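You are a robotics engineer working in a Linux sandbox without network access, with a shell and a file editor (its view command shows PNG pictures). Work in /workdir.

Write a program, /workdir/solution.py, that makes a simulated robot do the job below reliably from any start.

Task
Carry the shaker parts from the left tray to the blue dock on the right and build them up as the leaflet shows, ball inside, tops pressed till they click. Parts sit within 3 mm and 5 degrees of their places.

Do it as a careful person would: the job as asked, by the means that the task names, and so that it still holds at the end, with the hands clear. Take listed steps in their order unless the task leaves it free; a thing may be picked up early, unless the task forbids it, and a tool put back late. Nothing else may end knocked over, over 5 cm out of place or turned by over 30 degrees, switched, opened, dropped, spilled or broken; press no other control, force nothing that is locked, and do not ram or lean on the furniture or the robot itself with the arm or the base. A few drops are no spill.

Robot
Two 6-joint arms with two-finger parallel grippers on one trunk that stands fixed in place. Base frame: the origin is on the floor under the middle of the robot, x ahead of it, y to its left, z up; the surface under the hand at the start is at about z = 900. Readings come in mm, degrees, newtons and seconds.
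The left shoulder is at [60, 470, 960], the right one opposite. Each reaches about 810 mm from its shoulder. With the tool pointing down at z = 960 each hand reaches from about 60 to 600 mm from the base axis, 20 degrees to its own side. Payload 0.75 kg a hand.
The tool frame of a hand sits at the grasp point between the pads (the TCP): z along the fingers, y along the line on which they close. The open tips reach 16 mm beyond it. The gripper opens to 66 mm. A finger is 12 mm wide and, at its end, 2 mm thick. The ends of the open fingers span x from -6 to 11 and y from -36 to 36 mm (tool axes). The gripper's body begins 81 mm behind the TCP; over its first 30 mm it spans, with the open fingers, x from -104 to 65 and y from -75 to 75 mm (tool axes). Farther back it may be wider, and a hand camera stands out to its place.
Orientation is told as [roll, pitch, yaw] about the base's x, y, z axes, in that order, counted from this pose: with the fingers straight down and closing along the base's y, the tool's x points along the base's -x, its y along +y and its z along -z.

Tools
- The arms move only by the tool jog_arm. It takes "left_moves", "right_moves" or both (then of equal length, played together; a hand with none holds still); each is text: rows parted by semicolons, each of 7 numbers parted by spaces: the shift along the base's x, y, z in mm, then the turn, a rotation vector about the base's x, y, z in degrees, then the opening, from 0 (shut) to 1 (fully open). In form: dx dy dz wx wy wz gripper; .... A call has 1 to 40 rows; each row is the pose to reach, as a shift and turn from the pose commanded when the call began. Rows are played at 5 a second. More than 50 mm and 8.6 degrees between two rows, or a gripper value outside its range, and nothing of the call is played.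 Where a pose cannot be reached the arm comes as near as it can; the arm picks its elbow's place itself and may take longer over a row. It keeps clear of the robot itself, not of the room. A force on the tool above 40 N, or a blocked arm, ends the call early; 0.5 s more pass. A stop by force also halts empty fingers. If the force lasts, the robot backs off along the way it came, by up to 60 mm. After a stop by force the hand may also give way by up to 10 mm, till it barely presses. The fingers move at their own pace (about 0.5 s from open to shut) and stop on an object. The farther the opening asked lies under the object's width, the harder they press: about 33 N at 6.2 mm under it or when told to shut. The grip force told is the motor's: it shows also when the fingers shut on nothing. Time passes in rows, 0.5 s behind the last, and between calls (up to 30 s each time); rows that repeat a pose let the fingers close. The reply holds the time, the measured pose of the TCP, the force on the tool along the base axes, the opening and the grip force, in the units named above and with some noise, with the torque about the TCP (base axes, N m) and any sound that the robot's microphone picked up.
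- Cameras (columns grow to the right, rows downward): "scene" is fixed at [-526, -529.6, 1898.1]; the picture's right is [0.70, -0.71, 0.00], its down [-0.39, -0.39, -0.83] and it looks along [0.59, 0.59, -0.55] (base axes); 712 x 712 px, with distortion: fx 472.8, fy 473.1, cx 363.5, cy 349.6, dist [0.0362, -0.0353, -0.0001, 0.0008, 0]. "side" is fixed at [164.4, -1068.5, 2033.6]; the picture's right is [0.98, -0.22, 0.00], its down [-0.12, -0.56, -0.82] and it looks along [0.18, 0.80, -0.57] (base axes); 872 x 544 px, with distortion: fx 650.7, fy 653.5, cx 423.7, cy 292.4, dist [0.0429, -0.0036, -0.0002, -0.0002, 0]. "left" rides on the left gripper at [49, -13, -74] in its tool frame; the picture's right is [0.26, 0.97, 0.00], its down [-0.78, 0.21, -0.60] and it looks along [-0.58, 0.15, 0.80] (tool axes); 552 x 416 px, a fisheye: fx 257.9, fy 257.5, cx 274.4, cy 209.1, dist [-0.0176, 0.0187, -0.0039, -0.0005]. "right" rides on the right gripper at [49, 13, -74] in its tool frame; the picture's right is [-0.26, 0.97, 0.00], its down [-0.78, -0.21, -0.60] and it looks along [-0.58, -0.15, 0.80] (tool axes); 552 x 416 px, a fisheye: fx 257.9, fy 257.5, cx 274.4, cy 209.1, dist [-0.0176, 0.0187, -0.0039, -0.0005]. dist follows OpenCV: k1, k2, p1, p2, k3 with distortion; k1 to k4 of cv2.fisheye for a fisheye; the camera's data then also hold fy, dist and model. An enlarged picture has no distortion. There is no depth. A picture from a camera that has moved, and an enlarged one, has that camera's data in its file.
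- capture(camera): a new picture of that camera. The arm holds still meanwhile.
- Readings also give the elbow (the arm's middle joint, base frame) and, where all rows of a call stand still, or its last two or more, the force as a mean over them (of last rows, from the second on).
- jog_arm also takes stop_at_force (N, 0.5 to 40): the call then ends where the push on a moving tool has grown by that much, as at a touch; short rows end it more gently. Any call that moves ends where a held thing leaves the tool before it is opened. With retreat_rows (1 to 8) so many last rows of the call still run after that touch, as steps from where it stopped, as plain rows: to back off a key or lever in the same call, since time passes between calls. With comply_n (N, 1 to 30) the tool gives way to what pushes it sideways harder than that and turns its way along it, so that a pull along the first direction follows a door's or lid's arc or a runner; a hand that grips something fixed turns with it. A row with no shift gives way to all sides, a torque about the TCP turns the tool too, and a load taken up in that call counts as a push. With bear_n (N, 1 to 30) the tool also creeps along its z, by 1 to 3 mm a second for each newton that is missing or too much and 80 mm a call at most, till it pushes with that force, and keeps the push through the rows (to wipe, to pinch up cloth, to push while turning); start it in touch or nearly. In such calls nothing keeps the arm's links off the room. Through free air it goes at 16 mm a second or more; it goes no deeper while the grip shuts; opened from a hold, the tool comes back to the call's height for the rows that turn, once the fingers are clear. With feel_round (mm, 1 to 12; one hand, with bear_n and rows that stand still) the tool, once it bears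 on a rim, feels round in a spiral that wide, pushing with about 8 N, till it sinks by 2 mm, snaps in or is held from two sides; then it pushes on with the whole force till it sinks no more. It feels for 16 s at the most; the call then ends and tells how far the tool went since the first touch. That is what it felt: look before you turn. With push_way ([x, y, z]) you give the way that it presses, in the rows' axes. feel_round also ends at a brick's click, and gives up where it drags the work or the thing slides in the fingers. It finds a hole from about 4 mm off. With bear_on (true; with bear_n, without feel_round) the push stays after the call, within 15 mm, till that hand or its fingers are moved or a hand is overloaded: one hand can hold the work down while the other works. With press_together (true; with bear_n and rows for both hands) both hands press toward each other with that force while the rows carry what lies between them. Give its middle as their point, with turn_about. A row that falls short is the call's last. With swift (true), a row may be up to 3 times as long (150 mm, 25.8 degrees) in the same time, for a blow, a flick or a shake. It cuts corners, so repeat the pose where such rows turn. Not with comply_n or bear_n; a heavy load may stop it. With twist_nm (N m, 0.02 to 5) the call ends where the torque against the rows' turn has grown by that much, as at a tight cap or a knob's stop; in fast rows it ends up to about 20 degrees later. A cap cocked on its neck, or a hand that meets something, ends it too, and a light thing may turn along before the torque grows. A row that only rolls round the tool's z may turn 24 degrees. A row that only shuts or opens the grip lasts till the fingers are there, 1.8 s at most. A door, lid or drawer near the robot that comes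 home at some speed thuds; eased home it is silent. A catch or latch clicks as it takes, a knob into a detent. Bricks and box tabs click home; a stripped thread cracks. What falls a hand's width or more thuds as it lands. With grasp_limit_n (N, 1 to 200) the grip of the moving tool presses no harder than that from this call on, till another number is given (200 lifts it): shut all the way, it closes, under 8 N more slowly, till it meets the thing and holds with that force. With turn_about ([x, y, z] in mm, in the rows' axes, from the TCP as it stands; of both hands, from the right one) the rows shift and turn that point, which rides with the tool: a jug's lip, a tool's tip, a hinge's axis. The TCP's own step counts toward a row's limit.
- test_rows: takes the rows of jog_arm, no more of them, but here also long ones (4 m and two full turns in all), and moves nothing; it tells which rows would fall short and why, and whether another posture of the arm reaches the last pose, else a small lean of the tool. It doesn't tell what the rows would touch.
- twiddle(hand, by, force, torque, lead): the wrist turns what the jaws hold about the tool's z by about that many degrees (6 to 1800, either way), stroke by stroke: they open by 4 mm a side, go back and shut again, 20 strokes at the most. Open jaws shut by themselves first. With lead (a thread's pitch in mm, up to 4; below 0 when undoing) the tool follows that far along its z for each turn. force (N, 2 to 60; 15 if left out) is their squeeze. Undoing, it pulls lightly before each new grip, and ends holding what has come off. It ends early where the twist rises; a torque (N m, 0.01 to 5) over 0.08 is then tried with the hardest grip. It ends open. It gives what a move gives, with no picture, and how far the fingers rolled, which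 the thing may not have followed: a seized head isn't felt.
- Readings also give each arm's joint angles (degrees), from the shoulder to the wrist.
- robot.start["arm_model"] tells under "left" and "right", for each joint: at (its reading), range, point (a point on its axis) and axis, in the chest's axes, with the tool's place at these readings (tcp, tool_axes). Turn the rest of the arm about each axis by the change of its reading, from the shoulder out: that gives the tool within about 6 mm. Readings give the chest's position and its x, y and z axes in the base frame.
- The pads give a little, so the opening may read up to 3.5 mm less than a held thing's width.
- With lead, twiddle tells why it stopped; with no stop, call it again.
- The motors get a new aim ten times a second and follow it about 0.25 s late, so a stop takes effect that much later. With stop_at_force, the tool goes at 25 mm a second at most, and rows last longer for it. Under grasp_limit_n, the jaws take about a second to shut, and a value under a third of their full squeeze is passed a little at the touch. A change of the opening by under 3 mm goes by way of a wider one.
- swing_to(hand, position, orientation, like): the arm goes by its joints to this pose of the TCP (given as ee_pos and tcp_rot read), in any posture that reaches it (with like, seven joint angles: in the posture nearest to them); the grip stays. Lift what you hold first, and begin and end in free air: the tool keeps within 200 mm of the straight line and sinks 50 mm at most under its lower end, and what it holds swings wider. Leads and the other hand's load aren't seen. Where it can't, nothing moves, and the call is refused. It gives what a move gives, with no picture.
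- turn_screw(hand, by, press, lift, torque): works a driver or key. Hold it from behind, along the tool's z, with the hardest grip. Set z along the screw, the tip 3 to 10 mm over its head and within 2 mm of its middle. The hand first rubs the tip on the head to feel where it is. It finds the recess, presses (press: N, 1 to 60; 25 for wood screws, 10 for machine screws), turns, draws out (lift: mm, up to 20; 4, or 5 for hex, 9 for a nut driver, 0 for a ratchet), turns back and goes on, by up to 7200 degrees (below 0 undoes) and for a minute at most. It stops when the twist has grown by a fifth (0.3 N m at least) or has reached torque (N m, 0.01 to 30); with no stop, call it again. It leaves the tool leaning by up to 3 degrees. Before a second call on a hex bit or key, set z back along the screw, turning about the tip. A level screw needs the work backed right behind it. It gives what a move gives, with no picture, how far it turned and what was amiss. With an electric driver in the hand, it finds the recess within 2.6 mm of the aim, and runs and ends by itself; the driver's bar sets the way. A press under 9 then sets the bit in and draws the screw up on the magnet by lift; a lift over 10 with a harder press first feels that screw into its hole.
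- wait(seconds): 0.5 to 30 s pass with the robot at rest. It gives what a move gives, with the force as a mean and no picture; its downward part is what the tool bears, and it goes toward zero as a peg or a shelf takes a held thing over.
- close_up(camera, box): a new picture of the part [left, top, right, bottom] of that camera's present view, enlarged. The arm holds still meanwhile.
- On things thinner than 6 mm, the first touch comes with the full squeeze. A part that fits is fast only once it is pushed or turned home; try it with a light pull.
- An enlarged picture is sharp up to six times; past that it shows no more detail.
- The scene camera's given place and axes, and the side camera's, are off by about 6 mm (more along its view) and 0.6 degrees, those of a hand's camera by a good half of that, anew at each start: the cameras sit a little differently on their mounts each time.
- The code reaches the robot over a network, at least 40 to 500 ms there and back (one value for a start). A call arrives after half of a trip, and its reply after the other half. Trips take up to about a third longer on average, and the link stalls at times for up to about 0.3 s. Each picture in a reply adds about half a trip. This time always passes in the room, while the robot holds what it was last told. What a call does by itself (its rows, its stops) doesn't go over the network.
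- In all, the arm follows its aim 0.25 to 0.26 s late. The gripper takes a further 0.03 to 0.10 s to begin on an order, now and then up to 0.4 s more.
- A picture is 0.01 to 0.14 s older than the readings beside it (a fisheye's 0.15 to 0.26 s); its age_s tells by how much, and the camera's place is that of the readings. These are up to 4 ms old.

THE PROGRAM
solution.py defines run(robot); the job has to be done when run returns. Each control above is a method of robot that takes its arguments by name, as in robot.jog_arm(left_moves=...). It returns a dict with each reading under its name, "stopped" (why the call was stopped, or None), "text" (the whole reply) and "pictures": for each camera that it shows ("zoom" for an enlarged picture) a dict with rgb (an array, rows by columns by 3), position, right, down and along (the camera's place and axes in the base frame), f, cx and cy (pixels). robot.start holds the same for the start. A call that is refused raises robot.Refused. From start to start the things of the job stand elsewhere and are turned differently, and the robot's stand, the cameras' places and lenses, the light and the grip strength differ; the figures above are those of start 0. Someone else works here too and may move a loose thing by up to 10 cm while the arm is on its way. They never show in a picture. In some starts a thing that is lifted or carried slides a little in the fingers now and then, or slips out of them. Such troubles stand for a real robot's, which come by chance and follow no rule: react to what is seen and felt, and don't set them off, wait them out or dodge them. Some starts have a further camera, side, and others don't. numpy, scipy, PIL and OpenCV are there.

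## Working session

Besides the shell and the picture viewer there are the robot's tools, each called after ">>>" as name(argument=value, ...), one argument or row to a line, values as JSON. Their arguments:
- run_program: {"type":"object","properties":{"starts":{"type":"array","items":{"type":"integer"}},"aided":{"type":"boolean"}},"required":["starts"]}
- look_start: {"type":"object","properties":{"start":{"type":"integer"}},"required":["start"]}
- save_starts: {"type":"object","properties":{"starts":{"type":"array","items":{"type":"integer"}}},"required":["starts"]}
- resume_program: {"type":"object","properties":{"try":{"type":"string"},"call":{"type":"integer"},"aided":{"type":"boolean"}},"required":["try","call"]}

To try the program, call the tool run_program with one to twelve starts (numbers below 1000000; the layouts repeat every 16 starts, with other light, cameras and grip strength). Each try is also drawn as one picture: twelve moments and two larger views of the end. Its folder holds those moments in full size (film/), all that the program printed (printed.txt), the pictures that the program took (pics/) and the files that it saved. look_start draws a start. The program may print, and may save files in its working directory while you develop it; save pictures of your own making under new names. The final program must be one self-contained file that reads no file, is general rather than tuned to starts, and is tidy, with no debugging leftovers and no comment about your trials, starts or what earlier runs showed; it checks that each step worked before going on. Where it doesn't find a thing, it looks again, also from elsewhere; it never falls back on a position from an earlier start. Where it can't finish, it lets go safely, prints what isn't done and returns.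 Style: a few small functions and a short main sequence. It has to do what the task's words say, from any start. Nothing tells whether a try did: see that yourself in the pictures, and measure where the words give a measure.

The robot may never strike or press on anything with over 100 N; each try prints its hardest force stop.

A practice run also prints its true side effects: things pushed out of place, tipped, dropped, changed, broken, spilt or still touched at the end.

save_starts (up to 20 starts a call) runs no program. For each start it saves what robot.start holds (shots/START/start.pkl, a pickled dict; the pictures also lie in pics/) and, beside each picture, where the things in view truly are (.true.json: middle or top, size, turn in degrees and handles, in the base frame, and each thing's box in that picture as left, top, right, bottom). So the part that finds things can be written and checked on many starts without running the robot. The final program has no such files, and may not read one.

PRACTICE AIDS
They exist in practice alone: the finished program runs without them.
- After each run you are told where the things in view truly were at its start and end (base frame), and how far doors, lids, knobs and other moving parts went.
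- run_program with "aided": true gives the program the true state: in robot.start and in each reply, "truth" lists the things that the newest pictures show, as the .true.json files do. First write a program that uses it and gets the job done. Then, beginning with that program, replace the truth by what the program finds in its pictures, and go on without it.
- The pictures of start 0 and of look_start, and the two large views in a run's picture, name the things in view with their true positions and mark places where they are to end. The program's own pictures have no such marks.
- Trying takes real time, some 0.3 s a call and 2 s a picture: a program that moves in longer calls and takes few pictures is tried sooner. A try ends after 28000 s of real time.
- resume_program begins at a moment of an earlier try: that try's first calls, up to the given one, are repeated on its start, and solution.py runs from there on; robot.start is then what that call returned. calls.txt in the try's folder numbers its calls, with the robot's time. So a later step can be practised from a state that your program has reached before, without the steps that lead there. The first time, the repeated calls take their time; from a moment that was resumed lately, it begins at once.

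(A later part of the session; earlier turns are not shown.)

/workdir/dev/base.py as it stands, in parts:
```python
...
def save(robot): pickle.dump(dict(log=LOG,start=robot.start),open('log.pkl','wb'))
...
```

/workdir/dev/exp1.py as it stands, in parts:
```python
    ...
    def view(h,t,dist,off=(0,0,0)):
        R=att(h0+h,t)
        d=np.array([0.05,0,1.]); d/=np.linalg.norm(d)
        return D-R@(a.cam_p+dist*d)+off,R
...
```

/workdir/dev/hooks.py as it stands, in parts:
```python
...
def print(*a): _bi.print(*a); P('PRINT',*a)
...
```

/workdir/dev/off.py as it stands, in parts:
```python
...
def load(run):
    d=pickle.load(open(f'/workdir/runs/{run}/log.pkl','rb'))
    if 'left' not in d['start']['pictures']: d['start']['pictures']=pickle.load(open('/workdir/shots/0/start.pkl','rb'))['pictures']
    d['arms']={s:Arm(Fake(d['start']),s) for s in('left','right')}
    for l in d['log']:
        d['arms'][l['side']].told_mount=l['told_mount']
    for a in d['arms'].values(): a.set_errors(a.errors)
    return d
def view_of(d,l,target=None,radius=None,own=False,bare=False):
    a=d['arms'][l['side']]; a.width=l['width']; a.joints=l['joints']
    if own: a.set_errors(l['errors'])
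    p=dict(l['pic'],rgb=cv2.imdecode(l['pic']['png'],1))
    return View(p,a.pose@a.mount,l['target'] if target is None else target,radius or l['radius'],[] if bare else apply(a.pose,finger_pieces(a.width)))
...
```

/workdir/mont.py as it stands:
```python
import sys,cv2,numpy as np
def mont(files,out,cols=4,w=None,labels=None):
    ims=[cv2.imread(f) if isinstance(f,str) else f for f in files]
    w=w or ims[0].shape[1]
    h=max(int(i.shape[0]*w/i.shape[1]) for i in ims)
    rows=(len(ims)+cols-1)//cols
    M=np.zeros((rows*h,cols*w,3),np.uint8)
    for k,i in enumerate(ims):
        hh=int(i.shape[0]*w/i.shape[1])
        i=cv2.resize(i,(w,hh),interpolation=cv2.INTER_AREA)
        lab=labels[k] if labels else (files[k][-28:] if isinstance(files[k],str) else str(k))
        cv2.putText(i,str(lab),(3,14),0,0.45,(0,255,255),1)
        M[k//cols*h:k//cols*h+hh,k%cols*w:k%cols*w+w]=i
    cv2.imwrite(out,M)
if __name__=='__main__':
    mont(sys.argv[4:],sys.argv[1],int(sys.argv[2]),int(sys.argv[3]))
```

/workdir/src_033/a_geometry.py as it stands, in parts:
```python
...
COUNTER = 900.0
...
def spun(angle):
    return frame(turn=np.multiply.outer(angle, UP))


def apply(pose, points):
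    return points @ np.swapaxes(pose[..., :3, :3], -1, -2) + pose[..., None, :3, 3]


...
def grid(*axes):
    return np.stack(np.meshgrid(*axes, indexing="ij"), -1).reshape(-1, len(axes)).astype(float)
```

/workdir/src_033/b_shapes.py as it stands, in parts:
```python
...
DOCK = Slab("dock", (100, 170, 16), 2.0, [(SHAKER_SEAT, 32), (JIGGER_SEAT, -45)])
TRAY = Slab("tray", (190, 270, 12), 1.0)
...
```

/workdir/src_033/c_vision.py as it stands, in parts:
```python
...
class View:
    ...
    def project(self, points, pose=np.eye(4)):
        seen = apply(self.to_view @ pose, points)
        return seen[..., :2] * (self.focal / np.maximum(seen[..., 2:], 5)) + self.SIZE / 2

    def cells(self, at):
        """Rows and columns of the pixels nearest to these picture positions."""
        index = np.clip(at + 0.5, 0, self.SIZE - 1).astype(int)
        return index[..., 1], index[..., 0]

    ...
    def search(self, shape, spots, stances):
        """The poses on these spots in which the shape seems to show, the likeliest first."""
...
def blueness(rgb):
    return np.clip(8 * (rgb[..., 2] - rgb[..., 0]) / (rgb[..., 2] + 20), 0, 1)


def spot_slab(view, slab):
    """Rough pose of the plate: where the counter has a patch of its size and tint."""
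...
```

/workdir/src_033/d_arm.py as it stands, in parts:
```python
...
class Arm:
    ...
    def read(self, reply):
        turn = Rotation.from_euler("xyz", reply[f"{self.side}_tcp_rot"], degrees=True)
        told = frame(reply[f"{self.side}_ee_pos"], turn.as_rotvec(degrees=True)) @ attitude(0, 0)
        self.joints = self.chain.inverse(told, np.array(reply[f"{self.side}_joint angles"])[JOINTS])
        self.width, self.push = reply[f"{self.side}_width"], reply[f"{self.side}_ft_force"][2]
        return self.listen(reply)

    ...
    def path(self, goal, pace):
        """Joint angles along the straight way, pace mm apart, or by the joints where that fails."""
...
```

View /workdir/runs/034_start7210/film.png

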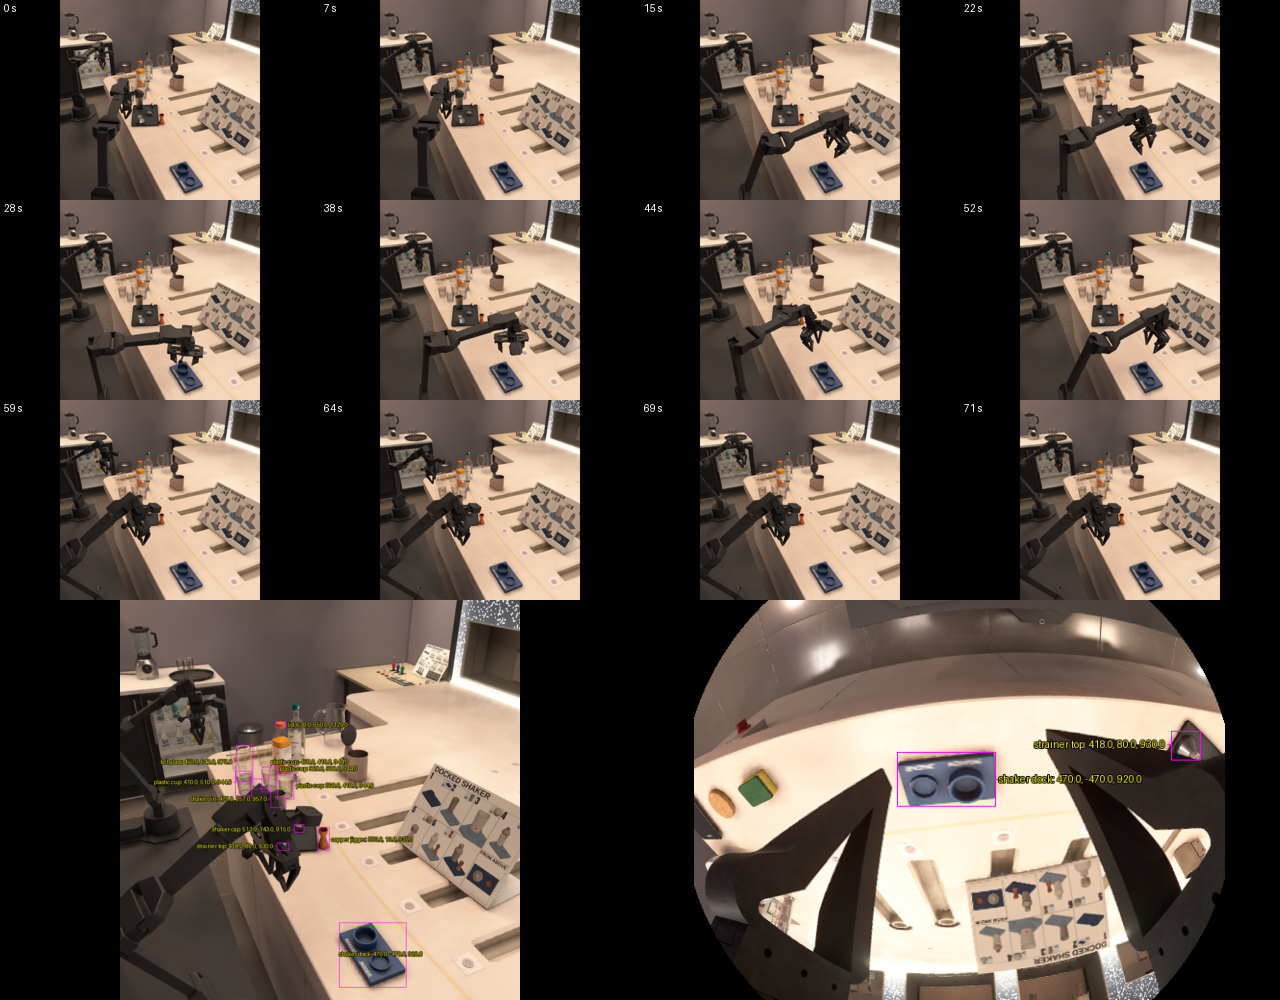

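```bash
cd /workdir && python -c "
from PIL import Image
ims=[Image.open(f'runs/034_start7210/pics/{n}_left.png').convert('RGB') for n in ('045','049','053')]
W=sum(i.width for i in ims); o=Image.new('RGB',(W,ims[0].height)); x=0
for i in ims: o.paste(i,(x,0)); x+=i.width
o.save('v/b1.png')"; cat runs/034_start7210/pics/045_left.json; cat dev/off.py; cat dev/hooks.py
```

```text
{"position": [224.1, 347.2, 1283.2], "right": [0.2034, 0.9778, -0.0504], "down": [0.6623, -0.0996, 0.7425], "along": [0.721, -0.1844, -0.6679], "f": 257.9, "cx": 274.4, "cy": 209.1, "fy": 257.5, "dist": [-0.0176, 0.0187, -0.0039, -0.0005], "model": "fisheye", "age_s": 0.219}"""offline helpers"""
import sys,glob,pickle,json,os
sys.path[:0]=['/workdir']
from mont import mont
for _f in sorted(glob.glob('/workdir/src/*.py')): exec(compile(open(_f).read(),_f,'exec'))
np.set_printoptions(precision=2,suppress=True,linewidth=200)
class Fake:
    def __init__(s,st): s.start=st
    def wait(s,**k): return s.start
    def capture(s,camera): return s.start
def load(run):
    d=pickle.load(open(f'/workdir/runs/{run}/log.pkl','rb'))
    if 'left' not in d['start']['pictures']: d['start']['pictures']=pickle.load(open('/workdir/shots/0/start.pkl','rb'))['pictures']
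    d['arms']={s:Arm(Fake(d['start']),s) for s in('left','right')}
    for l in d['log']:
        d['arms'][l['side']].told_mount=l['told_mount']
    for a in d['arms'].values(): a.set_errors(a.errors)
    return d
def view_of(d,l,target=None,radius=None,own=False,bare=False):
    a=d['arms'][l['side']]; a.width=l['width']; a.joints=l['joints']
    if own: a.set_errors(l['errors'])
    p=dict(l['pic'],rgb=cv2.imdecode(l['pic']['png'],1))
    return View(p,a.pose@a.mount,l['target'] if target is None else target,radius or l['radius'],[] if bare else apply(a.pose,finger_pieces(a.width)))
def truth(s):
    T={}
    for k in os.listdir('/workdir/shots'):
      if int(k)%16==s%16:
        for f in glob.glob(f'/workdir/shots/{k}/pics/*.true.json'):
            for t in json.load(open(f))['things']:
                if t['name']=='plastic cup': T.setdefault('cups',{})[tuple(t['centre'])]=t
                else: T[t['name']]=t
    return T
def show(v,items=(),gamma=.7,k=1):
    im=(255*(v.rgb/255)**gamma).astype(np.uint8)[...,::-1].copy(); im[v.clear==0]=im[v.clear==0]//2+np.uint8([60,0,0])
    im=cv2.resize(im,None,fx=k,fy=k)
    for n,(shape,pose) in enumerate(items):
        for u in v.outline(shape,pose)[1]: cv2.circle(im,tuple(np.round(((u+.5)*k-.5)*16).astype(int).tolist()),10,[(0,255,0),(0,0,255),(255,255,0),(0,255,255),(255,0,255),(255,128,0)][min(n,5)],-1,cv2.LINE_AA,4)
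    return np.ascontiguousarray(np.rot90(im,-1))
NM={s.name:s for s in [*SHAPES,MOUTH,DOCK,TRAY]}


# ======== development hooks
import pickle as _pk, time as _time, sys as _sys, builtins as _bi
np.set_printoptions(precision=2,suppress=True,linewidth=200)
LOG=[]; PLAYS=[]; OUT={}; CALLS=[0]; LAST={}
def P(*a): _bi.print(f'[{CALLS[0]}]',*a,file=open('out.txt','a'))
def print(*a): _bi.print(*a); P('PRINT',*a)
def _stack(n=9):
    f=_sys._getframe(2); o=[]
    while f and len(o)<n:
        if not f.f_code.co_name.startswith(('_','<')): o.append(f.f_code.co_name)
        f=f.f_back
    return o
TN={"tin's mouth":'shaker tin','tin':'shaker tin','ball':'chilling ball','strainer':'strainer top','cap':'shaker cap','jigger':'copper jigger'}
class _Spy:
    def __init__(s,r): s._r=r; s.start=r.start; s.Refused=r.Refused
    def __getattr__(s,n):
        f=getattr(s._r,n)
        def _g(**k):
            CALLS[0]+=1; r=f(**k)
            if r.get('heard'): P('HEARD',r['heard'],n,_stack(4),r.get('right_ft_force'))
            if r.get('stopped'): P('STOPPED',r['stopped'],_stack())
            if 'short' in r.get('text',''): P('TEXT',r['text'][:400])
            if n in('capture','close_up'):
                LAST['truth']=r.get('truth') or []
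                for t in LAST['truth']:
                    if t['name'] in TN.values() and t['centre'][2]<890: raise Lost('dev: off the counter')
                    if t['name'] in('shaker dock','drying tray'):
                        o=LAST.setdefault(t['name'],t['centre'])
                        if norm(np.subtract(o,t['centre']))>2.5: P('MOVED',t['name'],o,t['centre']); LAST[t['name']]=t['centre']
            LAST['clock']=r.get('clock',LAST.get('clock')); return r
        return _g
_vinit=View.__init__
def _vi(self,picture,*a,**k):
    _vinit(self,picture,*a,**k); self.picture=picture
View.__init__=_vi
_snap=Arm.snap
def _sn(self,target,radius,*a,**k):
    v=_snap(self,target,radius,*a,**k)
    p=dict(v.picture); p['png']=cv2.imencode('.png',p.pop('rgb'))[1]
    LOG.append(dict(side=self.side,joints=self.joints,errors=self.errors,width=self.width,target=np.array(target),radius=radius,pic=p,pose=self.pose,camera=v.camera,told_mount=self.told_mount,call=CALLS[0],stack=_stack(),truth=LAST.get('truth')))
    return v
Arm.snap=_sn
_play=Arm.play
def _pl(self,*a,**k):
    try: return _play(self,*a,**k)
    finally: PLAYS.append(dict(side=self.side,q=self.joints,aim=self.aim,pose=self.pose,push=self.push,width=self.width,call=CALLS[0],stack=_stack()))
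Arm.play=_pl
_bf=best_fit; MATCHES=[]
def best_fit(view,shape,guess,doubt,others):
    s=_bf(view,shape,guess,doubt,others); MATCHES.append(round(float(s.match),2)); LAST['others']=others; return s
_sight=sight
def sight(scene,arm,shape,*guesses):
    MATCHES.clear(); s=_sight(scene,arm,shape,*guesses); (guess,doubt),others=guesses[0],LAST['others']; t=[(t['centre'],t.get('tilt')) for t in LAST.get('truth',[]) if t['name']==TN.get(shape.name)]
    LOG[-1].update(items=[(shape.name,s.pose)],match=s.match,guess=guess,doubt=doubt,others=[(o.name,p) for o,p in others])
    P(f'  #{len(LOG)-1}',LOG[-1]['side'][0],'/'.join([n for n in LOG[-1]['stack'] if n not in('sight','sightings','measure','remeasure')][:2]),shape.name,'%.2f'%s.match,*([MATCHES] if len(MATCHES)>1 else []),'d',gap(s.pose,guess)[:5],'at',place(s.pose@shape.middle).round(1),'lean %.1f'%lean(s.pose),*t)
    return s
def _trace(name,fmt):
    f=globals()[name]
    def _w(*a,**k):
        r=f(*a,**k); P(name,fmt(a,r)); return r
    globals()[name]=_w
_trace('scan',lambda a,r:(a[1:3],[s.name for s in a[0].poses if s in a[0].loose()],len(a[0].cups)))
_trace('pick',lambda a,r:(a[1].side,a[2].name,'tilt %.0f width %.1f'%(180-lean(a[3]),a[1].width)))
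_trace('free_spot',lambda a,r:a[1].centre(r[0]))
_trace('plan',lambda a,r:(a[1].side,a[2].name,'%.1f'%r[0],'tilt %.0f'%(180-lean(r[1]))))
_trace('placing',lambda a,r:'lean %.0f tilt %.0f'%(lean(r),180-lean(r@inv(a[1].hold))))
_trace('seen_at_goal',lambda a,r:(a[1].name,r))
_trace('tamp',lambda a,r:a[1].name)
_land=Arm.land
def _ld(self,goal,*a,**k):
    _land(self,goal,*a,**k); P('landed',gap(self.pose,goal)[:3],self.push)
Arm.land=_ld
_trace('install',lambda a,r:(a[1].name,LAST['clock']))
_cal=calibrate
def calibrate(scene):
    key=round(float(np.sum(scene.left.robot.start['pictures']['scene']['position']))+scene.left.robot.start['pictures']['scene']['f'],1)
    if key in globals().get('KNOWN',{}):
        c=Calibration([scene.left,scene.right]); c.plates={DOCK:None,TRAY:None}; c.assume(np.array(KNOWN[key]))
        for pl,po in c.plates.items(): scene.put_plate(pl,po)
    else: _cal(scene)
    OUT['key']=key; OUT['x']=np.concatenate([scene.left.errors,scene.right.errors]+[(*p[:2,3],bearing(p[:3,0])) for p in scene.plates.values()]); P('calibrated',OUT['x'][36:])
_run=run
def run(robot):
    t=_time.time()
    try: _run(_Spy(robot))
    finally:
        P('real %.0f cpu %.0f'%(_time.time()-t,_time.process_time()),'pictures',len(LOG))
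        st=dict(robot.start); st['pictures']={k:dict(v,rgb=np.zeros(v['rgb'].shape[:2]+(0,))) for k,v in st.get('pictures',{}).items()}
        _pk.dump(dict(log=LOG,start=st,plays=PLAYS,**OUT),open('log.pkl','wb'))
```

View /workdir/v/b1.png

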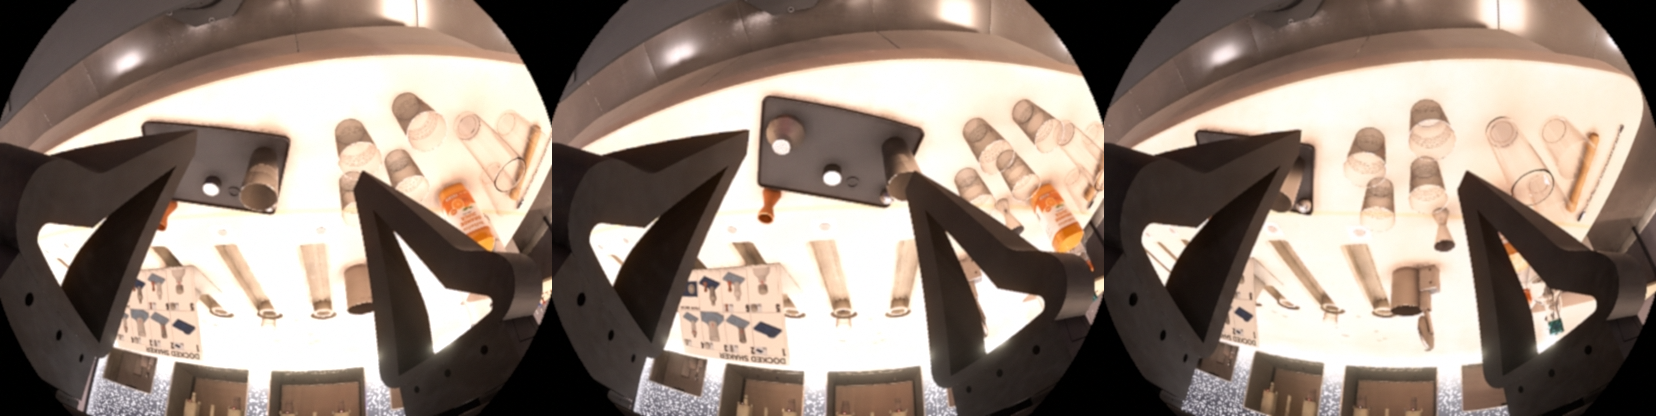

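```bash
cd /workdir && cat > dev/expo.py <<'EOF'
exec(open('/workdir/dev/off.py').read())
import re
seen=set()
for run in sorted(os.listdir('runs'),reverse=True):
    if not os.path.exists(f'runs/{run}/log.pkl'): continue
    s=int(re.search(r'start(\d+)',run).group(1))
    if s in seen: continue
    try: d=load(run)
    except Exception as e: continue
    L=[l for l in d['log'] if 'find_plate' in l.get('stack',[]) and l['side']=='left']
    if not L: continue
    seen.add(s)
    v=view_of(d,L[-1],own=True); pose=spot_slab(v,TRAY)
    if pose is None: print(run,'none'); continue
    at=v.project(grid(np.linspace(-80,80,20),np.linspace(-120,120,20),[4]),pose); c=v.cells(at); ok=v.clear[c]>0
    r=v.rgb[...,0][c][ok]; p=np.percentile(v.rgb[...,0],85)
    print(run,len(L),'p85 %.0f'%p,'tray/p85',(np.percentile(r,[25,50,75])/p))
EOF
python dev/expo.py; python -c "
import cv2,numpy as np
im=cv2.imread('runs/034_start7210/pics/049_left.png')[...,::-1]
print(im[140,290],im[115,280],im[165,250],im[90,330])"; ls shots
```

```text
033_start6404 1 p85 235 tray/p85 [0.29 0.33 0.34]
033_start6403 1 p85 231 tray/p85 [0.3  0.31 0.33]
033_start6402 1 p85 193 tray/p85 [0.25 0.29 0.3 ]
033_start6401 1 p85 255 tray/p85 [0.36 0.38 0.38]
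033_start6400 1 p85 245 tray/p85 [0.28 0.32 0.35]
033_start4814 1 p85 233 tray/p85 [0.27 0.31 0.33]
033_start4813 1 p85 236 tray/p85 [0.3  0.31 0.32]
033_start4811 1 p85 224 tray/p85 [0.27 0.3  0.31]
033_start4810 2 p85 252 tray/p85 [0.33 0.37 0.38]
033_start4809 1 p85 255 tray/p85 [0.31 0.32 0.33]
033_start4808 1 p85 246 tray/p85 [0.28 0.3  0.31]
033_start4807 1 p85 219 tray/p85 [0.27 0.29 0.3 ]
031_start4815 1 p85 198 tray/p85 [0.27 0.31 0.33]
031_start4812 1 p85 229 tray/p85 [0.27 0.3  0.31]
031_start4806 1 p85 219 tray/p85 [0.28 0.29 0.3 ]
031_start4805 1 p85 253 tray/p85 [0.35 0.37 0.39]
031_start4804 1 p85 239 tray/p85 [0.36 0.4  0.42]
031_start4803 1 p85 196 tray/p85 [0.28 0.29 0.3 ]
031_start4802 1 p85 199 tray/p85 [0.25 0.28 0.29]
031_start4801 1 p85 226 tray/p85 [0.33 0.34 0.35]
031_start4800 1 p85 251 tray/p85 [0.26 0.31 0.33]
025_start335 1 p85 244 tray/p85 [0.31 0.34 0.35]
025_start334 1 p85 207 tray/p85 [0.26 0.29 0.3 ]
025_start333 1 p85 215 tray/p85 [0.29 0.31 0.31]
025_start332 1 p85 200 tray/p85 [0.27 0.29 0.3 ]
025_start331 1 p85 214 tray/p85 [0.25 0.28 0.3 ]
025_start330 2 p85 254 tray/p85 [0.29 0.32 0.34]
025_start329 1 p85 254 tray/p85 [0.33 0.34 0.35]
025_start328 1 p85 254 tray/p85 [0.28 0.29 0.3 ]
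024_start327 1 p85 216 tray/p85 [0.28 0.31 0.31]
024_start326 1 p85 207 tray/p85 [0.31 0.32 0.33]
024_start325 1 p85 242 tray/p85 [0.29 0.31 0.32]
024_start324 1 p85 254 tray/p85 [0.28 0.31 0.33]
024_start323 1 p85 217 tray/p85 [0.29 0.3  0.31]
024_start322 1 p85 218 tray/p85 [0.26 0.29 0.3 ]
024_start321 1 p85 255 tray/p85 [0.38 0.39 0.4 ]
024_start320 1 p85 236 tray/p85 [0.27 0.3  0.32]
020_start8 1 p85 255 tray/p85 [0.32 0.34 0.35]
020_start15 1 p85 239 tray/p85 [0.28 0.31 0.33]
020_start14 1 p85 236 tray/p85 [0.28 0.31 0.33]
020_start12 1 p85 246 tray/p85 [0.28 0.3  0.31]
020_start11 1 p85 254 tray/p85 [0.3  0.33 0.34]
020_start10 1 p85 255 tray/p85 [0.25 0.32 0.34]
019_start9 1 p85 236 tray/p85 [0.3  0.32 0.33]
012_start6 1 p85 243 tray/p85 [0.33 0.33 0.34]
012_start4 1 p85 206 tray/p85 [0.27 0.3  0.31]
[111  96  89] [114  97  91] [118 101  94] [254 255 254]
0
1
10
100
1000
100003
11
12
12345
13
14
15
16
17
2
2026
213
250001
3
34
4
400009
5
500014
51
5555
6
654321
7
77777
777777
8
888888
9
999998
999999
```

>>> save_starts(
  starts=[8000,8001,8002,8003,8004,8005,8006,8007,8008,8009,8010,8011,8012,8013,8014,8015,8016,8017,8018,7210],
)

```text
shots/8000: start.pkl, pics/000_scene.true.json, pics/000_right.true.json, pics/000_left.true.json, pics/000_side.true.json
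shots/8001: start.pkl, pics/000_scene.true.json, pics/000_right.true.json, pics/000_left.true.json, pics/000_side.true.json
shots/8002: start.pkl, pics/000_scene.true.json, pics/000_right.true.json, pics/000_left.true.json, pics/000_side.true.json
shots/8003: start.pkl, pics/000_scene.true.json, pics/000_right.true.json, pics/000_left.true.json, pics/000_side.true.json
shots/8004: start.pkl, pics/000_scene.true.json, pics/000_right.true.json, pics/000_left.true.json, pics/000_side.true.json
shots/8005: start.pkl, pics/000_scene.true.json, pics/000_right.true.json, pics/000_left.true.json, pics/000_side.true.json
shots/8006: start.pkl, pics/000_scene.true.json, pics/000_right.true.json, pics/000_left.true.json, pics/000_side.true.json
shots/8007: start.pkl, pics/000_scene.true.json, pics/000_right.true.json, pics/000_left.true.json, pics/000_side.true.json
shots/8008: start.pkl, pics/000_scene.true.json, pics/000_right.true.json, pics/000_left.true.json, pics/000_side.true.json
shots/8009: start.pkl, pics/000_scene.true.json, pics/000_right.true.json, pics/000_left.true.json, pics/000_side.true.json
shots/8010: start.pkl, pics/000_scene.true.json, pics/000_right.true.json, pics/000_left.true.json, pics/000_side.true.json
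shots/8011: start.pkl, pics/000_scene.true.json, pics/000_right.true.json, pics/000_left.true.json, pics/000_side.true.json
shots/8012: start.pkl, pics/000_scene.true.json, pics/000_right.true.json, pics/000_left.true.json, pics/000_side.true.json
shots/8013: start.pkl, pics/000_scene.true.json, pics/000_right.true.json, pics/000_left.true.json, pics/000_side.true.json
shots/8014: start.pkl, pics/000_scene.true.json, pics/000_right.true.json, pics/000_left.true.json, pics/000_side.true.json
shots/8015: start.pkl, pics/000_scene.true.json, pics/000_right.true.json, pics/000_left.true.json, pics/000_side.true.json
shots/8016: start.pkl, pics/000_scene.true.json, pics/000_right.true.json, pics/000_left.true.json, pics/000_side.true.json
shots/8017: start.pkl, pics/000_scene.true.json, pics/000_right.true.json, pics/000_left.true.json, pics/000_side.true.json
shots/8018: start.pkl, pics/000_scene.true.json, pics/000_right.true.json, pics/000_left.true.json, pics/000_side.true.json
shots/7210: start.pkl, pics/000_scene.true.json, pics/000_right.true.json, pics/000_left.true.json, pics/000_side.true.json
```

>>> save_starts(
  starts=[8019,8020,8021,8022,8023,8024,8025,8026,8027,8028,8029,8030,8031,8032,8033,8034,8035,8036,8037,8038],
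)

```text
shots/8019: start.pkl, pics/000_scene.true.json, pics/000_right.true.json, pics/000_left.true.json, pics/000_side.true.json
shots/8020: start.pkl, pics/000_scene.true.json, pics/000_right.true.json, pics/000_left.true.json, pics/000_side.true.json
shots/8021: start.pkl, pics/000_scene.true.json, pics/000_right.true.json, pics/000_left.true.json, pics/000_side.true.json
shots/8022: start.pkl, pics/000_scene.true.json, pics/000_right.true.json, pics/000_left.true.json, pics/000_side.true.json
shots/8023: start.pkl, pics/000_scene.true.json, pics/000_right.true.json, pics/000_left.true.json, pics/000_side.true.json
shots/8024: start.pkl, pics/000_scene.true.json, pics/000_right.true.json, pics/000_left.true.json, pics/000_side.true.json
shots/8025: start.pkl, pics/000_scene.true.json, pics/000_right.true.json, pics/000_left.true.json, pics/000_side.true.json
shots/8026: start.pkl, pics/000_scene.true.json, pics/000_right.true.json, pics/000_left.true.json, pics/000_side.true.json
shots/8027: start.pkl, pics/000_scene.true.json, pics/000_right.true.json, pics/000_left.true.json, pics/000_side.true.json
shots/8028: start.pkl, pics/000_scene.true.json, pics/000_right.true.json, pics/000_left.true.json, pics/000_side.true.json
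shots/8029: start.pkl, pics/000_scene.true.json, pics/000_right.true.json, pics/000_left.true.json, pics/000_side.true.json
shots/8030: start.pkl, pics/000_scene.true.json, pics/000_right.true.json, pics/000_left.true.json, pics/000_side.true.json
shots/8031: start.pkl, pics/000_scene.true.json, pics/000_right.true.json, pics/000_left.true.json, pics/000_side.true.json
shots/8032: start.pkl, pics/000_scene.true.json, pics/000_right.true.json, pics/000_left.true.json, pics/000_side.true.json
shots/8033: start.pkl, pics/000_scene.true.json, pics/000_right.true.json, pics/000_left.true.json, pics/000_side.true.json
shots/8034: start.pkl, pics/000_scene.true.json, pics/000_right.true.json, pics/000_left.true.json, pics/000_side.true.json
shots/8035: start.pkl, pics/000_scene.true.json, pics/000_right.true.json, pics/000_left.true.json, pics/000_side.true.json
shots/8036: start.pkl, pics/000_scene.true.json, pics/000_right.true.json, pics/000_left.true.json, pics/000_side.true.json
shots/8037: start.pkl, pics/000_scene.true.json, pics/000_right.true.json, pics/000_left.true.json, pics/000_side.true.json
shots/8038: start.pkl, pics/000_scene.true.json, pics/000_right.true.json, pics/000_left.true.json, pics/000_side.true.json
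```

>>> save_starts(
  starts=[8039,8040,8041,8042,8043,8044,8045,8046,8047,8048,8049,8050,8051,8052,8053,8054,8055,8056,8057,8058],
)

```text
shots/8039: start.pkl, pics/000_scene.true.json, pics/000_right.true.json, pics/000_left.true.json, pics/000_side.true.json
shots/8040: start.pkl, pics/000_scene.true.json, pics/000_right.true.json, pics/000_left.true.json, pics/000_side.true.json
shots/8041: start.pkl, pics/000_scene.true.json, pics/000_right.true.json, pics/000_left.true.json, pics/000_side.true.json
shots/8042: start.pkl, pics/000_scene.true.json, pics/000_right.true.json, pics/000_left.true.json, pics/000_side.true.json
shots/8043: start.pkl, pics/000_scene.true.json, pics/000_right.true.json, pics/000_left.true.json, pics/000_side.true.json
shots/8044: start.pkl, pics/000_scene.true.json, pics/000_right.true.json, pics/000_left.true.json, pics/000_side.true.json
shots/8045: start.pkl, pics/000_scene.true.json, pics/000_right.true.json, pics/000_left.true.json, pics/000_side.true.json
shots/8046: start.pkl, pics/000_scene.true.json, pics/000_right.true.json, pics/000_left.true.json, pics/000_side.true.json
shots/8047: start.pkl, pics/000_scene.true.json, pics/000_right.true.json, pics/000_left.true.json, pics/000_side.true.json
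shots/8048: start.pkl, pics/000_scene.true.json, pics/000_right.true.json, pics/000_left.true.json, pics/000_side.true.json
shots/8049: start.pkl, pics/000_scene.true.json, pics/000_right.true.json, pics/000_left.true.json, pics/000_side.true.json
shots/8050: start.pkl, pics/000_scene.true.json, pics/000_right.true.json, pics/000_left.true.json, pics/000_side.true.json
shots/8051: start.pkl, pics/000_scene.true.json, pics/000_right.true.json, pics/000_left.true.json, pics/000_side.true.json
shots/8052: start.pkl, pics/000_scene.true.json, pics/000_right.true.json, pics/000_left.true.json, pics/000_side.true.json
shots/8053: start.pkl, pics/000_scene.true.json, pics/000_right.true.json, pics/000_left.true.json, pics/000_side.true.json
shots/8054: start.pkl, pics/000_scene.true.json, pics/000_right.true.json, pics/000_left.true.json, pics/000_side.true.json
shots/8055: start.pkl, pics/000_scene.true.json, pics/000_right.true.json, pics/000_left.true.json, pics/000_side.true.json
shots/8056: start.pkl, pics/000_scene.true.json, pics/000_right.true.json, pics/000_left.true.json, pics/000_side.true.json
shots/8057: start.pkl, pics/000_scene.true.json, pics/000_right.true.json, pics/000_left.true.json, pics/000_side.true.json
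shots/8058: start.pkl, pics/000_scene.true.json, pics/000_right.true.json, pics/000_left.true.json, pics/000_side.true.json
```

>>> save_starts(
  starts=[8059,8060,8061,8062,8063,8064,8065,8066,8067,8068,8069,8070,8071,8072,8073,8074,8075,8076,8077,8078],
)

```text
shots/8059: start.pkl, pics/000_scene.true.json, pics/000_right.true.json, pics/000_left.true.json, pics/000_side.true.json
shots/8060: start.pkl, pics/000_scene.true.json, pics/000_right.true.json, pics/000_left.true.json, pics/000_side.true.json
shots/8061: start.pkl, pics/000_scene.true.json, pics/000_right.true.json, pics/000_left.true.json, pics/000_side.true.json
shots/8062: start.pkl, pics/000_scene.true.json, pics/000_right.true.json, pics/000_left.true.json, pics/000_side.true.json
shots/8063: start.pkl, pics/000_scene.true.json, pics/000_right.true.json, pics/000_left.true.json, pics/000_side.true.json
shots/8064: start.pkl, pics/000_scene.true.json, pics/000_right.true.json, pics/000_left.true.json, pics/000_side.true.json
shots/8065: start.pkl, pics/000_scene.true.json, pics/000_right.true.json, pics/000_left.true.json, pics/000_side.true.json
shots/8066: start.pkl, pics/000_scene.true.json, pics/000_right.true.json, pics/000_left.true.json, pics/000_side.true.json
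shots/8067: start.pkl, pics/000_scene.true.json, pics/000_right.true.json, pics/000_left.true.json, pics/000_side.true.json
shots/8068: start.pkl, pics/000_scene.true.json, pics/000_right.true.json, pics/000_left.true.json, pics/000_side.true.json
shots/8069: start.pkl, pics/000_scene.true.json, pics/000_right.true.json, pics/000_left.true.json, pics/000_side.true.json
shots/8070: start.pkl, pics/000_scene.true.json, pics/000_right.true.json, pics/000_left.true.json, pics/000_side.true.json
shots/8071: start.pkl, pics/000_scene.true.json, pics/000_right.true.json, pics/000_left.true.json, pics/000_side.true.json
shots/8072: start.pkl, pics/000_scene.true.json, pics/000_right.true.json, pics/000_left.true.json, pics/000_side.true.json
shots/8073: start.pkl, pics/000_scene.true.json, pics/000_right.true.json, pics/000_left.true.json, pics/000_side.true.json
shots/8074: start.pkl, pics/000_scene.true.json, pics/000_right.true.json, pics/000_left.true.json, pics/000_side.true.json
shots/8075: start.pkl, pics/000_scene.true.json, pics/000_right.true.json, pics/000_left.true.json, pics/000_side.true.json
shots/8076: start.pkl, pics/000_scene.true.json, pics/000_right.true.json, pics/000_left.true.json, pics/000_side.true.json
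shots/8077: start.pkl, pics/000_scene.true.json, pics/000_right.true.json, pics/000_left.true.json, pics/000_side.true.json
shots/8078: start.pkl, pics/000_scene.true.json, pics/000_right.true.json, pics/000_left.true.json, pics/000_side.true.json
```

>>> save_starts(
  starts=[8079,8080,8081,8082,8083,8084,8085,8086,8087,8088,8089,8090,8091,8092,8093,8094,8095,8096,8097,8098],
)

```text
shots/8079: start.pkl, pics/000_scene.true.json, pics/000_right.true.json, pics/000_left.true.json, pics/000_side.true.json
shots/8080: start.pkl, pics/000_scene.true.json, pics/000_right.true.json, pics/000_left.true.json, pics/000_side.true.json
shots/8081: start.pkl, pics/000_scene.true.json, pics/000_right.true.json, pics/000_left.true.json, pics/000_side.true.json
shots/8082: start.pkl, pics/000_scene.true.json, pics/000_right.true.json, pics/000_left.true.json, pics/000_side.true.json
shots/8083: start.pkl, pics/000_scene.true.json, pics/000_right.true.json, pics/000_left.true.json, pics/000_side.true.json
shots/8084: start.pkl, pics/000_scene.true.json, pics/000_right.true.json, pics/000_left.true.json, pics/000_side.true.json
shots/8085: start.pkl, pics/000_scene.true.json, pics/000_right.true.json, pics/000_left.true.json, pics/000_side.true.json
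shots/8086: start.pkl, pics/000_scene.true.json, pics/000_right.true.json, pics/000_left.true.json, pics/000_side.true.json
shots/8087: start.pkl, pics/000_scene.true.json, pics/000_right.true.json, pics/000_left.true.json, pics/000_side.true.json
shots/8088: start.pkl, pics/000_scene.true.json, pics/000_right.true.json, pics/000_left.true.json, pics/000_side.true.json
shots/8089: start.pkl, pics/000_scene.true.json, pics/000_right.true.json, pics/000_left.true.json, pics/000_side.true.json
shots/8090: start.pkl, pics/000_scene.true.json, pics/000_right.true.json, pics/000_left.true.json, pics/000_side.true.json
shots/8091: start.pkl, pics/000_scene.true.json, pics/000_right.true.json, pics/000_left.true.json, pics/000_side.true.json
shots/8092: start.pkl, pics/000_scene.true.json, pics/000_right.true.json, pics/000_left.true.json, pics/000_side.true.json
shots/8093: start.pkl, pics/000_scene.true.json, pics/000_right.true.json, pics/000_left.true.json, pics/000_side.true.json
shots/8094: start.pkl, pics/000_scene.true.json, pics/000_right.true.json, pics/000_left.true.json, pics/000_side.true.json
shots/8095: start.pkl, pics/000_scene.true.json, pics/000_right.true.json, pics/000_left.true.json, pics/000_side.true.json
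shots/8096: start.pkl, pics/000_scene.true.json, pics/000_right.true.json, pics/000_left.true.json, pics/000_side.true.json
shots/8097: start.pkl, pics/000_scene.true.json, pics/000_right.true.json, pics/000_left.true.json, pics/000_side.true.json
shots/8098: start.pkl, pics/000_scene.true.json, pics/000_right.true.json, pics/000_left.true.json, pics/000_side.true.json
```

```bash
cd /workdir && cat > dev/slab2.py <<'EOF'
exec(open('/workdir/dev/off.py').read())
import re
from multiprocessing import Pool
def scores(view, slab, tint, true):
    cell, span = 5.0, int(slab.radius / 5) + 5
    xs, ys = np.arange(0, 900, cell), view.eye[1] + np.arange(-600, 600, cell)
    G=grid(xs, ys, [COUNTER + slab.height])
    at = view.project(G).reshape(len(xs), len(ys), 2)
    plan = np.float32((tint(view.rgb) - 0.5) * view.clear)[view.cells(at)]
    steps = np.arange(-span, span + 1) * cell
    S=[]
    for yaw in range(-90, 90, 5):
        local = apply(spun(-yaw), grid(steps, steps, [0]))
        beyond = slab.beyond(local).reshape(len(steps), -1)
        inside, border = beyond < -3, (beyond > 3) & (beyond < 22)
        S.append(cv2.filter2D(plan, -1, inside / inside.sum() - border / border.sum(), borderType=cv2.BORDER_CONSTANT))
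    S=np.max(S,0); D=norm(G[:,:2]-true,axis=1).reshape(S.shape)
    return S[D<70].max(initial=0), S[D>160].max()
def dk(a,b): return lambda rgb: np.clip(a - b * rgb[..., 0] / np.percentile(rgb[..., 0], 85), 0, 1)
TT=[dk(2,4),dk(2.5,4),dk(3,4),dk(3.25,4),dk(3.5,5)]
def bl2(rgb):
    rgb=rgb/np.percentile(rgb,85,axis=(0,1))*230
    return blueness(rgb)
DT=[blueness,bl2,lambda rgb: np.minimum(dk(3,4)(rgb),bl2(rgb)),dk(3,4)]
def one(run):
    d=load(run); s=int(re.search(r'start(\d+)',run).group(1)); out=[]
    if 'x' not in d: return out
    dock,tray=d['x'][36:38],d['x'][39:41]
    for l in d['log']:
        if 'find_plate' in l.get('stack',[]):
            v=view_of(d,l,own=True)
            if l['side']=='left': out.append((run,'tray',[scores(v,TRAY,t,tray) for t in TT]))
            else: out.append((run,'dock',[scores(v,DOCK,t,dock) for t in DT]))
    return out
if __name__=='__main__':
    runs={}
    for run in sorted(os.listdir('runs')):
        if os.path.exists(f'runs/{run}/log.pkl') and run[:3] in('020','024','025','031','033'): runs[run[4:]]=run
    R=sum(Pool(os.cpu_count()).map(one,list(runs.values())),[])
    for k in('tray','dock'):
        A=np.array([r[2] for r in R if r[1]==k])
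        print(k,len(A)); print(' true pct 0,5,50',*np.percentile(A[...,0],[0,5,50],axis=0),sep='\n  '); print(' false pct 50,100',*np.percentile(A[...,1],[50,100],axis=0),sep='\n  ')
EOF
nproc; time python dev/slab2.py
```

```text
2
tray 45
 true pct 0,5,50
  [0.44 0.57 0.59 0.6  0.59]
  [0.45 0.65 0.65 0.64 0.66]
  [0.68 0.86 0.86 0.86 0.87]
 false pct 50,100
  [0.26 0.33 0.36 0.36 0.36]
  [0.36 0.41 0.44 0.45 0.44]
dock 43
 true pct 0,5,50
  [0.46 0.84 0.88 0.83]
  [0.84 0.88 0.91 0.89]
  [0.93 0.94 0.95 0.93]
 false pct 50,100
  [0.3  0.38 0.41 0.58]
  [0.41 0.46 0.48 0.63]
real	0m25.122s
user	0m42.523s
sys	0m1.483s
```

```bash
cd /workdir && cat > dev/quality.py <<'EOF'
import os,json,cv2,numpy as np,pickle
np.set_printoptions(precision=2,suppress=True,linewidth=200)
R={}
for k in sorted(os.listdir('shots'),key=int):
    for side in('left','right'):
        im=cv2.imread(f'shots/{k}/pics/000_{side}.png')[...,::-1].astype(np.float32)
        T=json.load(open(f'shots/{k}/pics/000_{side}.true.json'))['things']
        t=[t for t in T if t['name']==('drying tray' if side=='left' else 'shaker dock')]
        col=np.full(3,np.nan)
        if t:
            b=np.int32(t[0]['box']); c=im[b[1]:b[3],b[0]:b[2]]; h,w=c.shape[:2]; c=c[h//5:h-h//5,w//5:w-w//5].reshape(-1,3)
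            if side=='right': c=c[np.argsort(c[:,2]/(c[:,0]+1))[len(c)*2//3:]]
            col=np.median(c,0)
        mid=im[100:260,200:360].reshape(-1,3); counter=np.percentile(mid,80,axis=0)
        g=im.mean(2)
        hp=g-cv2.GaussianBlur(g,(0,0),1.5); sm=cv2.GaussianBlur(g,(0,0),2); gr=np.hypot(*np.gradient(sm))
        flat=(gr<0.5)&(sm>20)&(sm<240)
        noise=1.48*np.median(abs(hp[flat]))
        g0=np.hypot(*np.gradient(g)); strong=gr>np.percentile(gr,98.5)
        sharp=np.percentile(g0[strong]/gr[strong],85)
        m=(im.max(2)<245)&(im.min(2)>15); cast=np.median(im[m]/im[m][:,1:2],0)
        R[int(k),side]=dict(col=col,counter=counter,noise=noise,sharp=sharp,cast=cast,sat=(im.min(2)>248).mean(),mean=g.mean())
pickle.dump(R,open('dev/quality.pkl','wb'))
for name,f in [('sat',lambda r:r['sat']),('counter',lambda r:r['counter'][1]),('noise',lambda r:r['noise']),('sharp',lambda r:r['sharp']),('R/B',lambda r:r['cast'][0]/r['cast'][2])]:
    for side in('left','right'):
        L=sorted((f(r),k[0]) for k,r in R.items() if k[1]==side)
        print(name,side,'low',[(k,round(float(v),2)) for v,k in L[:4]],'med %.2f'%L[len(L)//2][0],'high',[(k,round(float(v),2)) for v,k in L[-5:]], '7210: %.2f'%f(R[7210,side]))
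L=sorted(((r['col'][2]-r['col'][0])/(r['col'][2]+20),k[0],r['col'],r['counter']) for k,r in R.items() if k[1]=='right' and r['col'][0]==r['col'][0])
for l in L[:8]+[L[len(L)//2]]: print(*l)
EOF
python dev/quality.py
```

```text
sat left low [(13, 0.0), (14, 0.0), (17, 0.0), (34, 0.0)] med 0.00 high [(8065, 0.06), (2026, 0.09), (8049, 0.1), (7210, 0.14), (8026, 0.2)] 7210: 0.14
sat right low [(3, 0.0), (5, 0.0), (8, 0.0), (9, 0.0)] med 0.00 high [(8038, 0.2), (8074, 0.21), (7210, 0.24), (8062, 0.27), (8049, 0.27)] 7210: 0.24
counter left low [(8030, 57.0), (8046, 60.0), (8071, 60.0), (999999, 60.0)] med 196.00 high [(2026, 255.0), (7210, 255.0), (8026, 255.0), (8049, 255.0), (8069, 255.0)] 7210: 255.00
counter right low [(8056, 164.0), (8032, 172.0), (8089, 173.0), (8021, 174.0)] med 219.00 high [(8074, 255.0), (8088, 255.0), (8094, 255.0), (77777, 255.0), (999998, 255.0)] 7210: 255.00
noise left low [(12345, 0.64), (8092, 0.64), (8086, 0.65), (8088, 0.65)] med 0.69 high [(8053, 0.76), (8016, 0.77), (8010, 0.78), (8026, 0.78), (8005, 0.81)] 7210: 0.74
noise right low [(8039, 0.62), (8083, 0.63), (8071, 0.63), (8006, 0.64)] med 0.68 high [(8018, 0.77), (8033, 0.77), (8062, 0.78), (213, 0.78), (7210, 0.81)] 7210: 0.81
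sharp left low [(8054, 1.86), (8088, 1.87), (8001, 1.88), (8028, 1.88)] med 2.46 high [(8053, 3.03), (888888, 3.06), (8, 3.08), (8029, 3.08), (8003, 3.17)] 7210: 2.15
sharp right low [(8030, 1.87), (8047, 1.91), (8088, 1.92), (8097, 1.93)] med 2.46 high [(213, 3.04), (8065, 3.04), (8035, 3.11), (8098, 3.17), (8018, 3.21)] 7210: 2.83
R/B left low [(8017, 1.06), (8025, 1.14), (5, 1.16), (8034, 1.17)] med 1.29 high [(12, 1.42), (2026, 1.43), (3, 1.43), (7210, 1.44), (8073, 1.53)] 7210: 1.44
R/B right low [(8080, 1.05), (100003, 1.05), (8066, 1.06), (8087, 1.1)] med 1.26 high [(8052, 1.46), (8013, 1.47), (12345, 1.47), (8015, 1.54), (0, 1.54)] 7210: 1.22
-0.4107143 8015 [59. 45. 36.] [255. 255. 237.]
-0.29508197 1 [59. 48. 41.] [255. 247. 229.]
-0.21818182 8009 [47. 40. 35.] [254. 255. 252.]
-0.2 250001 [46. 39. 35.] [255. 236. 208.]
-0.1891892 9 [46.  39.  35.5] [242. 238. 226.]
-0.18644068 8001 [50. 42. 39.] [240. 224. 206.]
-0.17741935 777777 [53. 45. 42.] [255. 243. 221.]
-0.16176471 654321 [59. 51. 48.] [255. 254. 242.]
0.28070176 8020 [62. 71. 94.] [222. 201. 188.]
numpy/_core/fromnumeric.py:3860: RuntimeWarning: Mean of empty slice.
  return _methods._mean(a, axis=axis, dtype=dtype,
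numpy/_core/_methods.py:136: RuntimeWarning: invalid value encountered in divide
  ret = um.true_divide(
```

```bash
cd /workdir && python - <<'EOF'
import cv2,numpy as np,os
from mont import mont
L=[(8026,'left'),(8049,'right'),(8062,'right'),(7210,'right'),(8056,'right'),(8032,'right'),(8088,'left'),(8030,'right'),(8073,'left'),(8015,'right'),(8013,'right'),(8080,'right')]
ims=[cv2.imread(f'shots/{k}/pics/000_{s}.png')[:,68:484] for k,s in L]
mont(ims,'v/b2.png',4,400,[f'{k} {s}' for k,s in L])
EOF
python - <<'EOF'
import pickle,numpy as np
R=pickle.load(open('/workdir/dev/quality.pkl','rb'))
L=sorted(((r['col'][2]-r['col'][0])/(r['col'][2]+20),k[0],r['col'],r['counter']) for k,r in R.items() if k[1]=='right' and r['col'][0]==r['col'][0])
for l in L:
    if -0.1<l[0]<0.2: print(*l)
EOF
```

```text
-0.07272727 8017 [39.  35.5 35. ] [249. 231. 212.]
0.1097561 8063 [53. 51. 62.] [255. 235. 215.]
0.13333334 8022 [ 84.  85. 100.] [245. 218. 191.]
0.13392857 8052 [77. 78. 92.] [251. 206. 177.]
0.14173229 12345 [ 89.  92. 107.] [255. 245. 209.]
0.15730338 0 [55. 56. 69.] [250. 197. 168.]
0.1724138 4 [76. 82. 96.] [226. 198. 172.]
0.1875 999998 [ 97. 104. 124.] [255. 255. 231.]
0.18947369 8089 [57. 62. 75.] [202. 173. 151.]
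0.1904762 8056 [48. 53. 64.] [186. 164. 142.]
0.19354838 8048 [55. 59. 73.] [229. 191. 164.]
0.19620253 8094 [107. 115. 138.] [255. 255. 245.]
```

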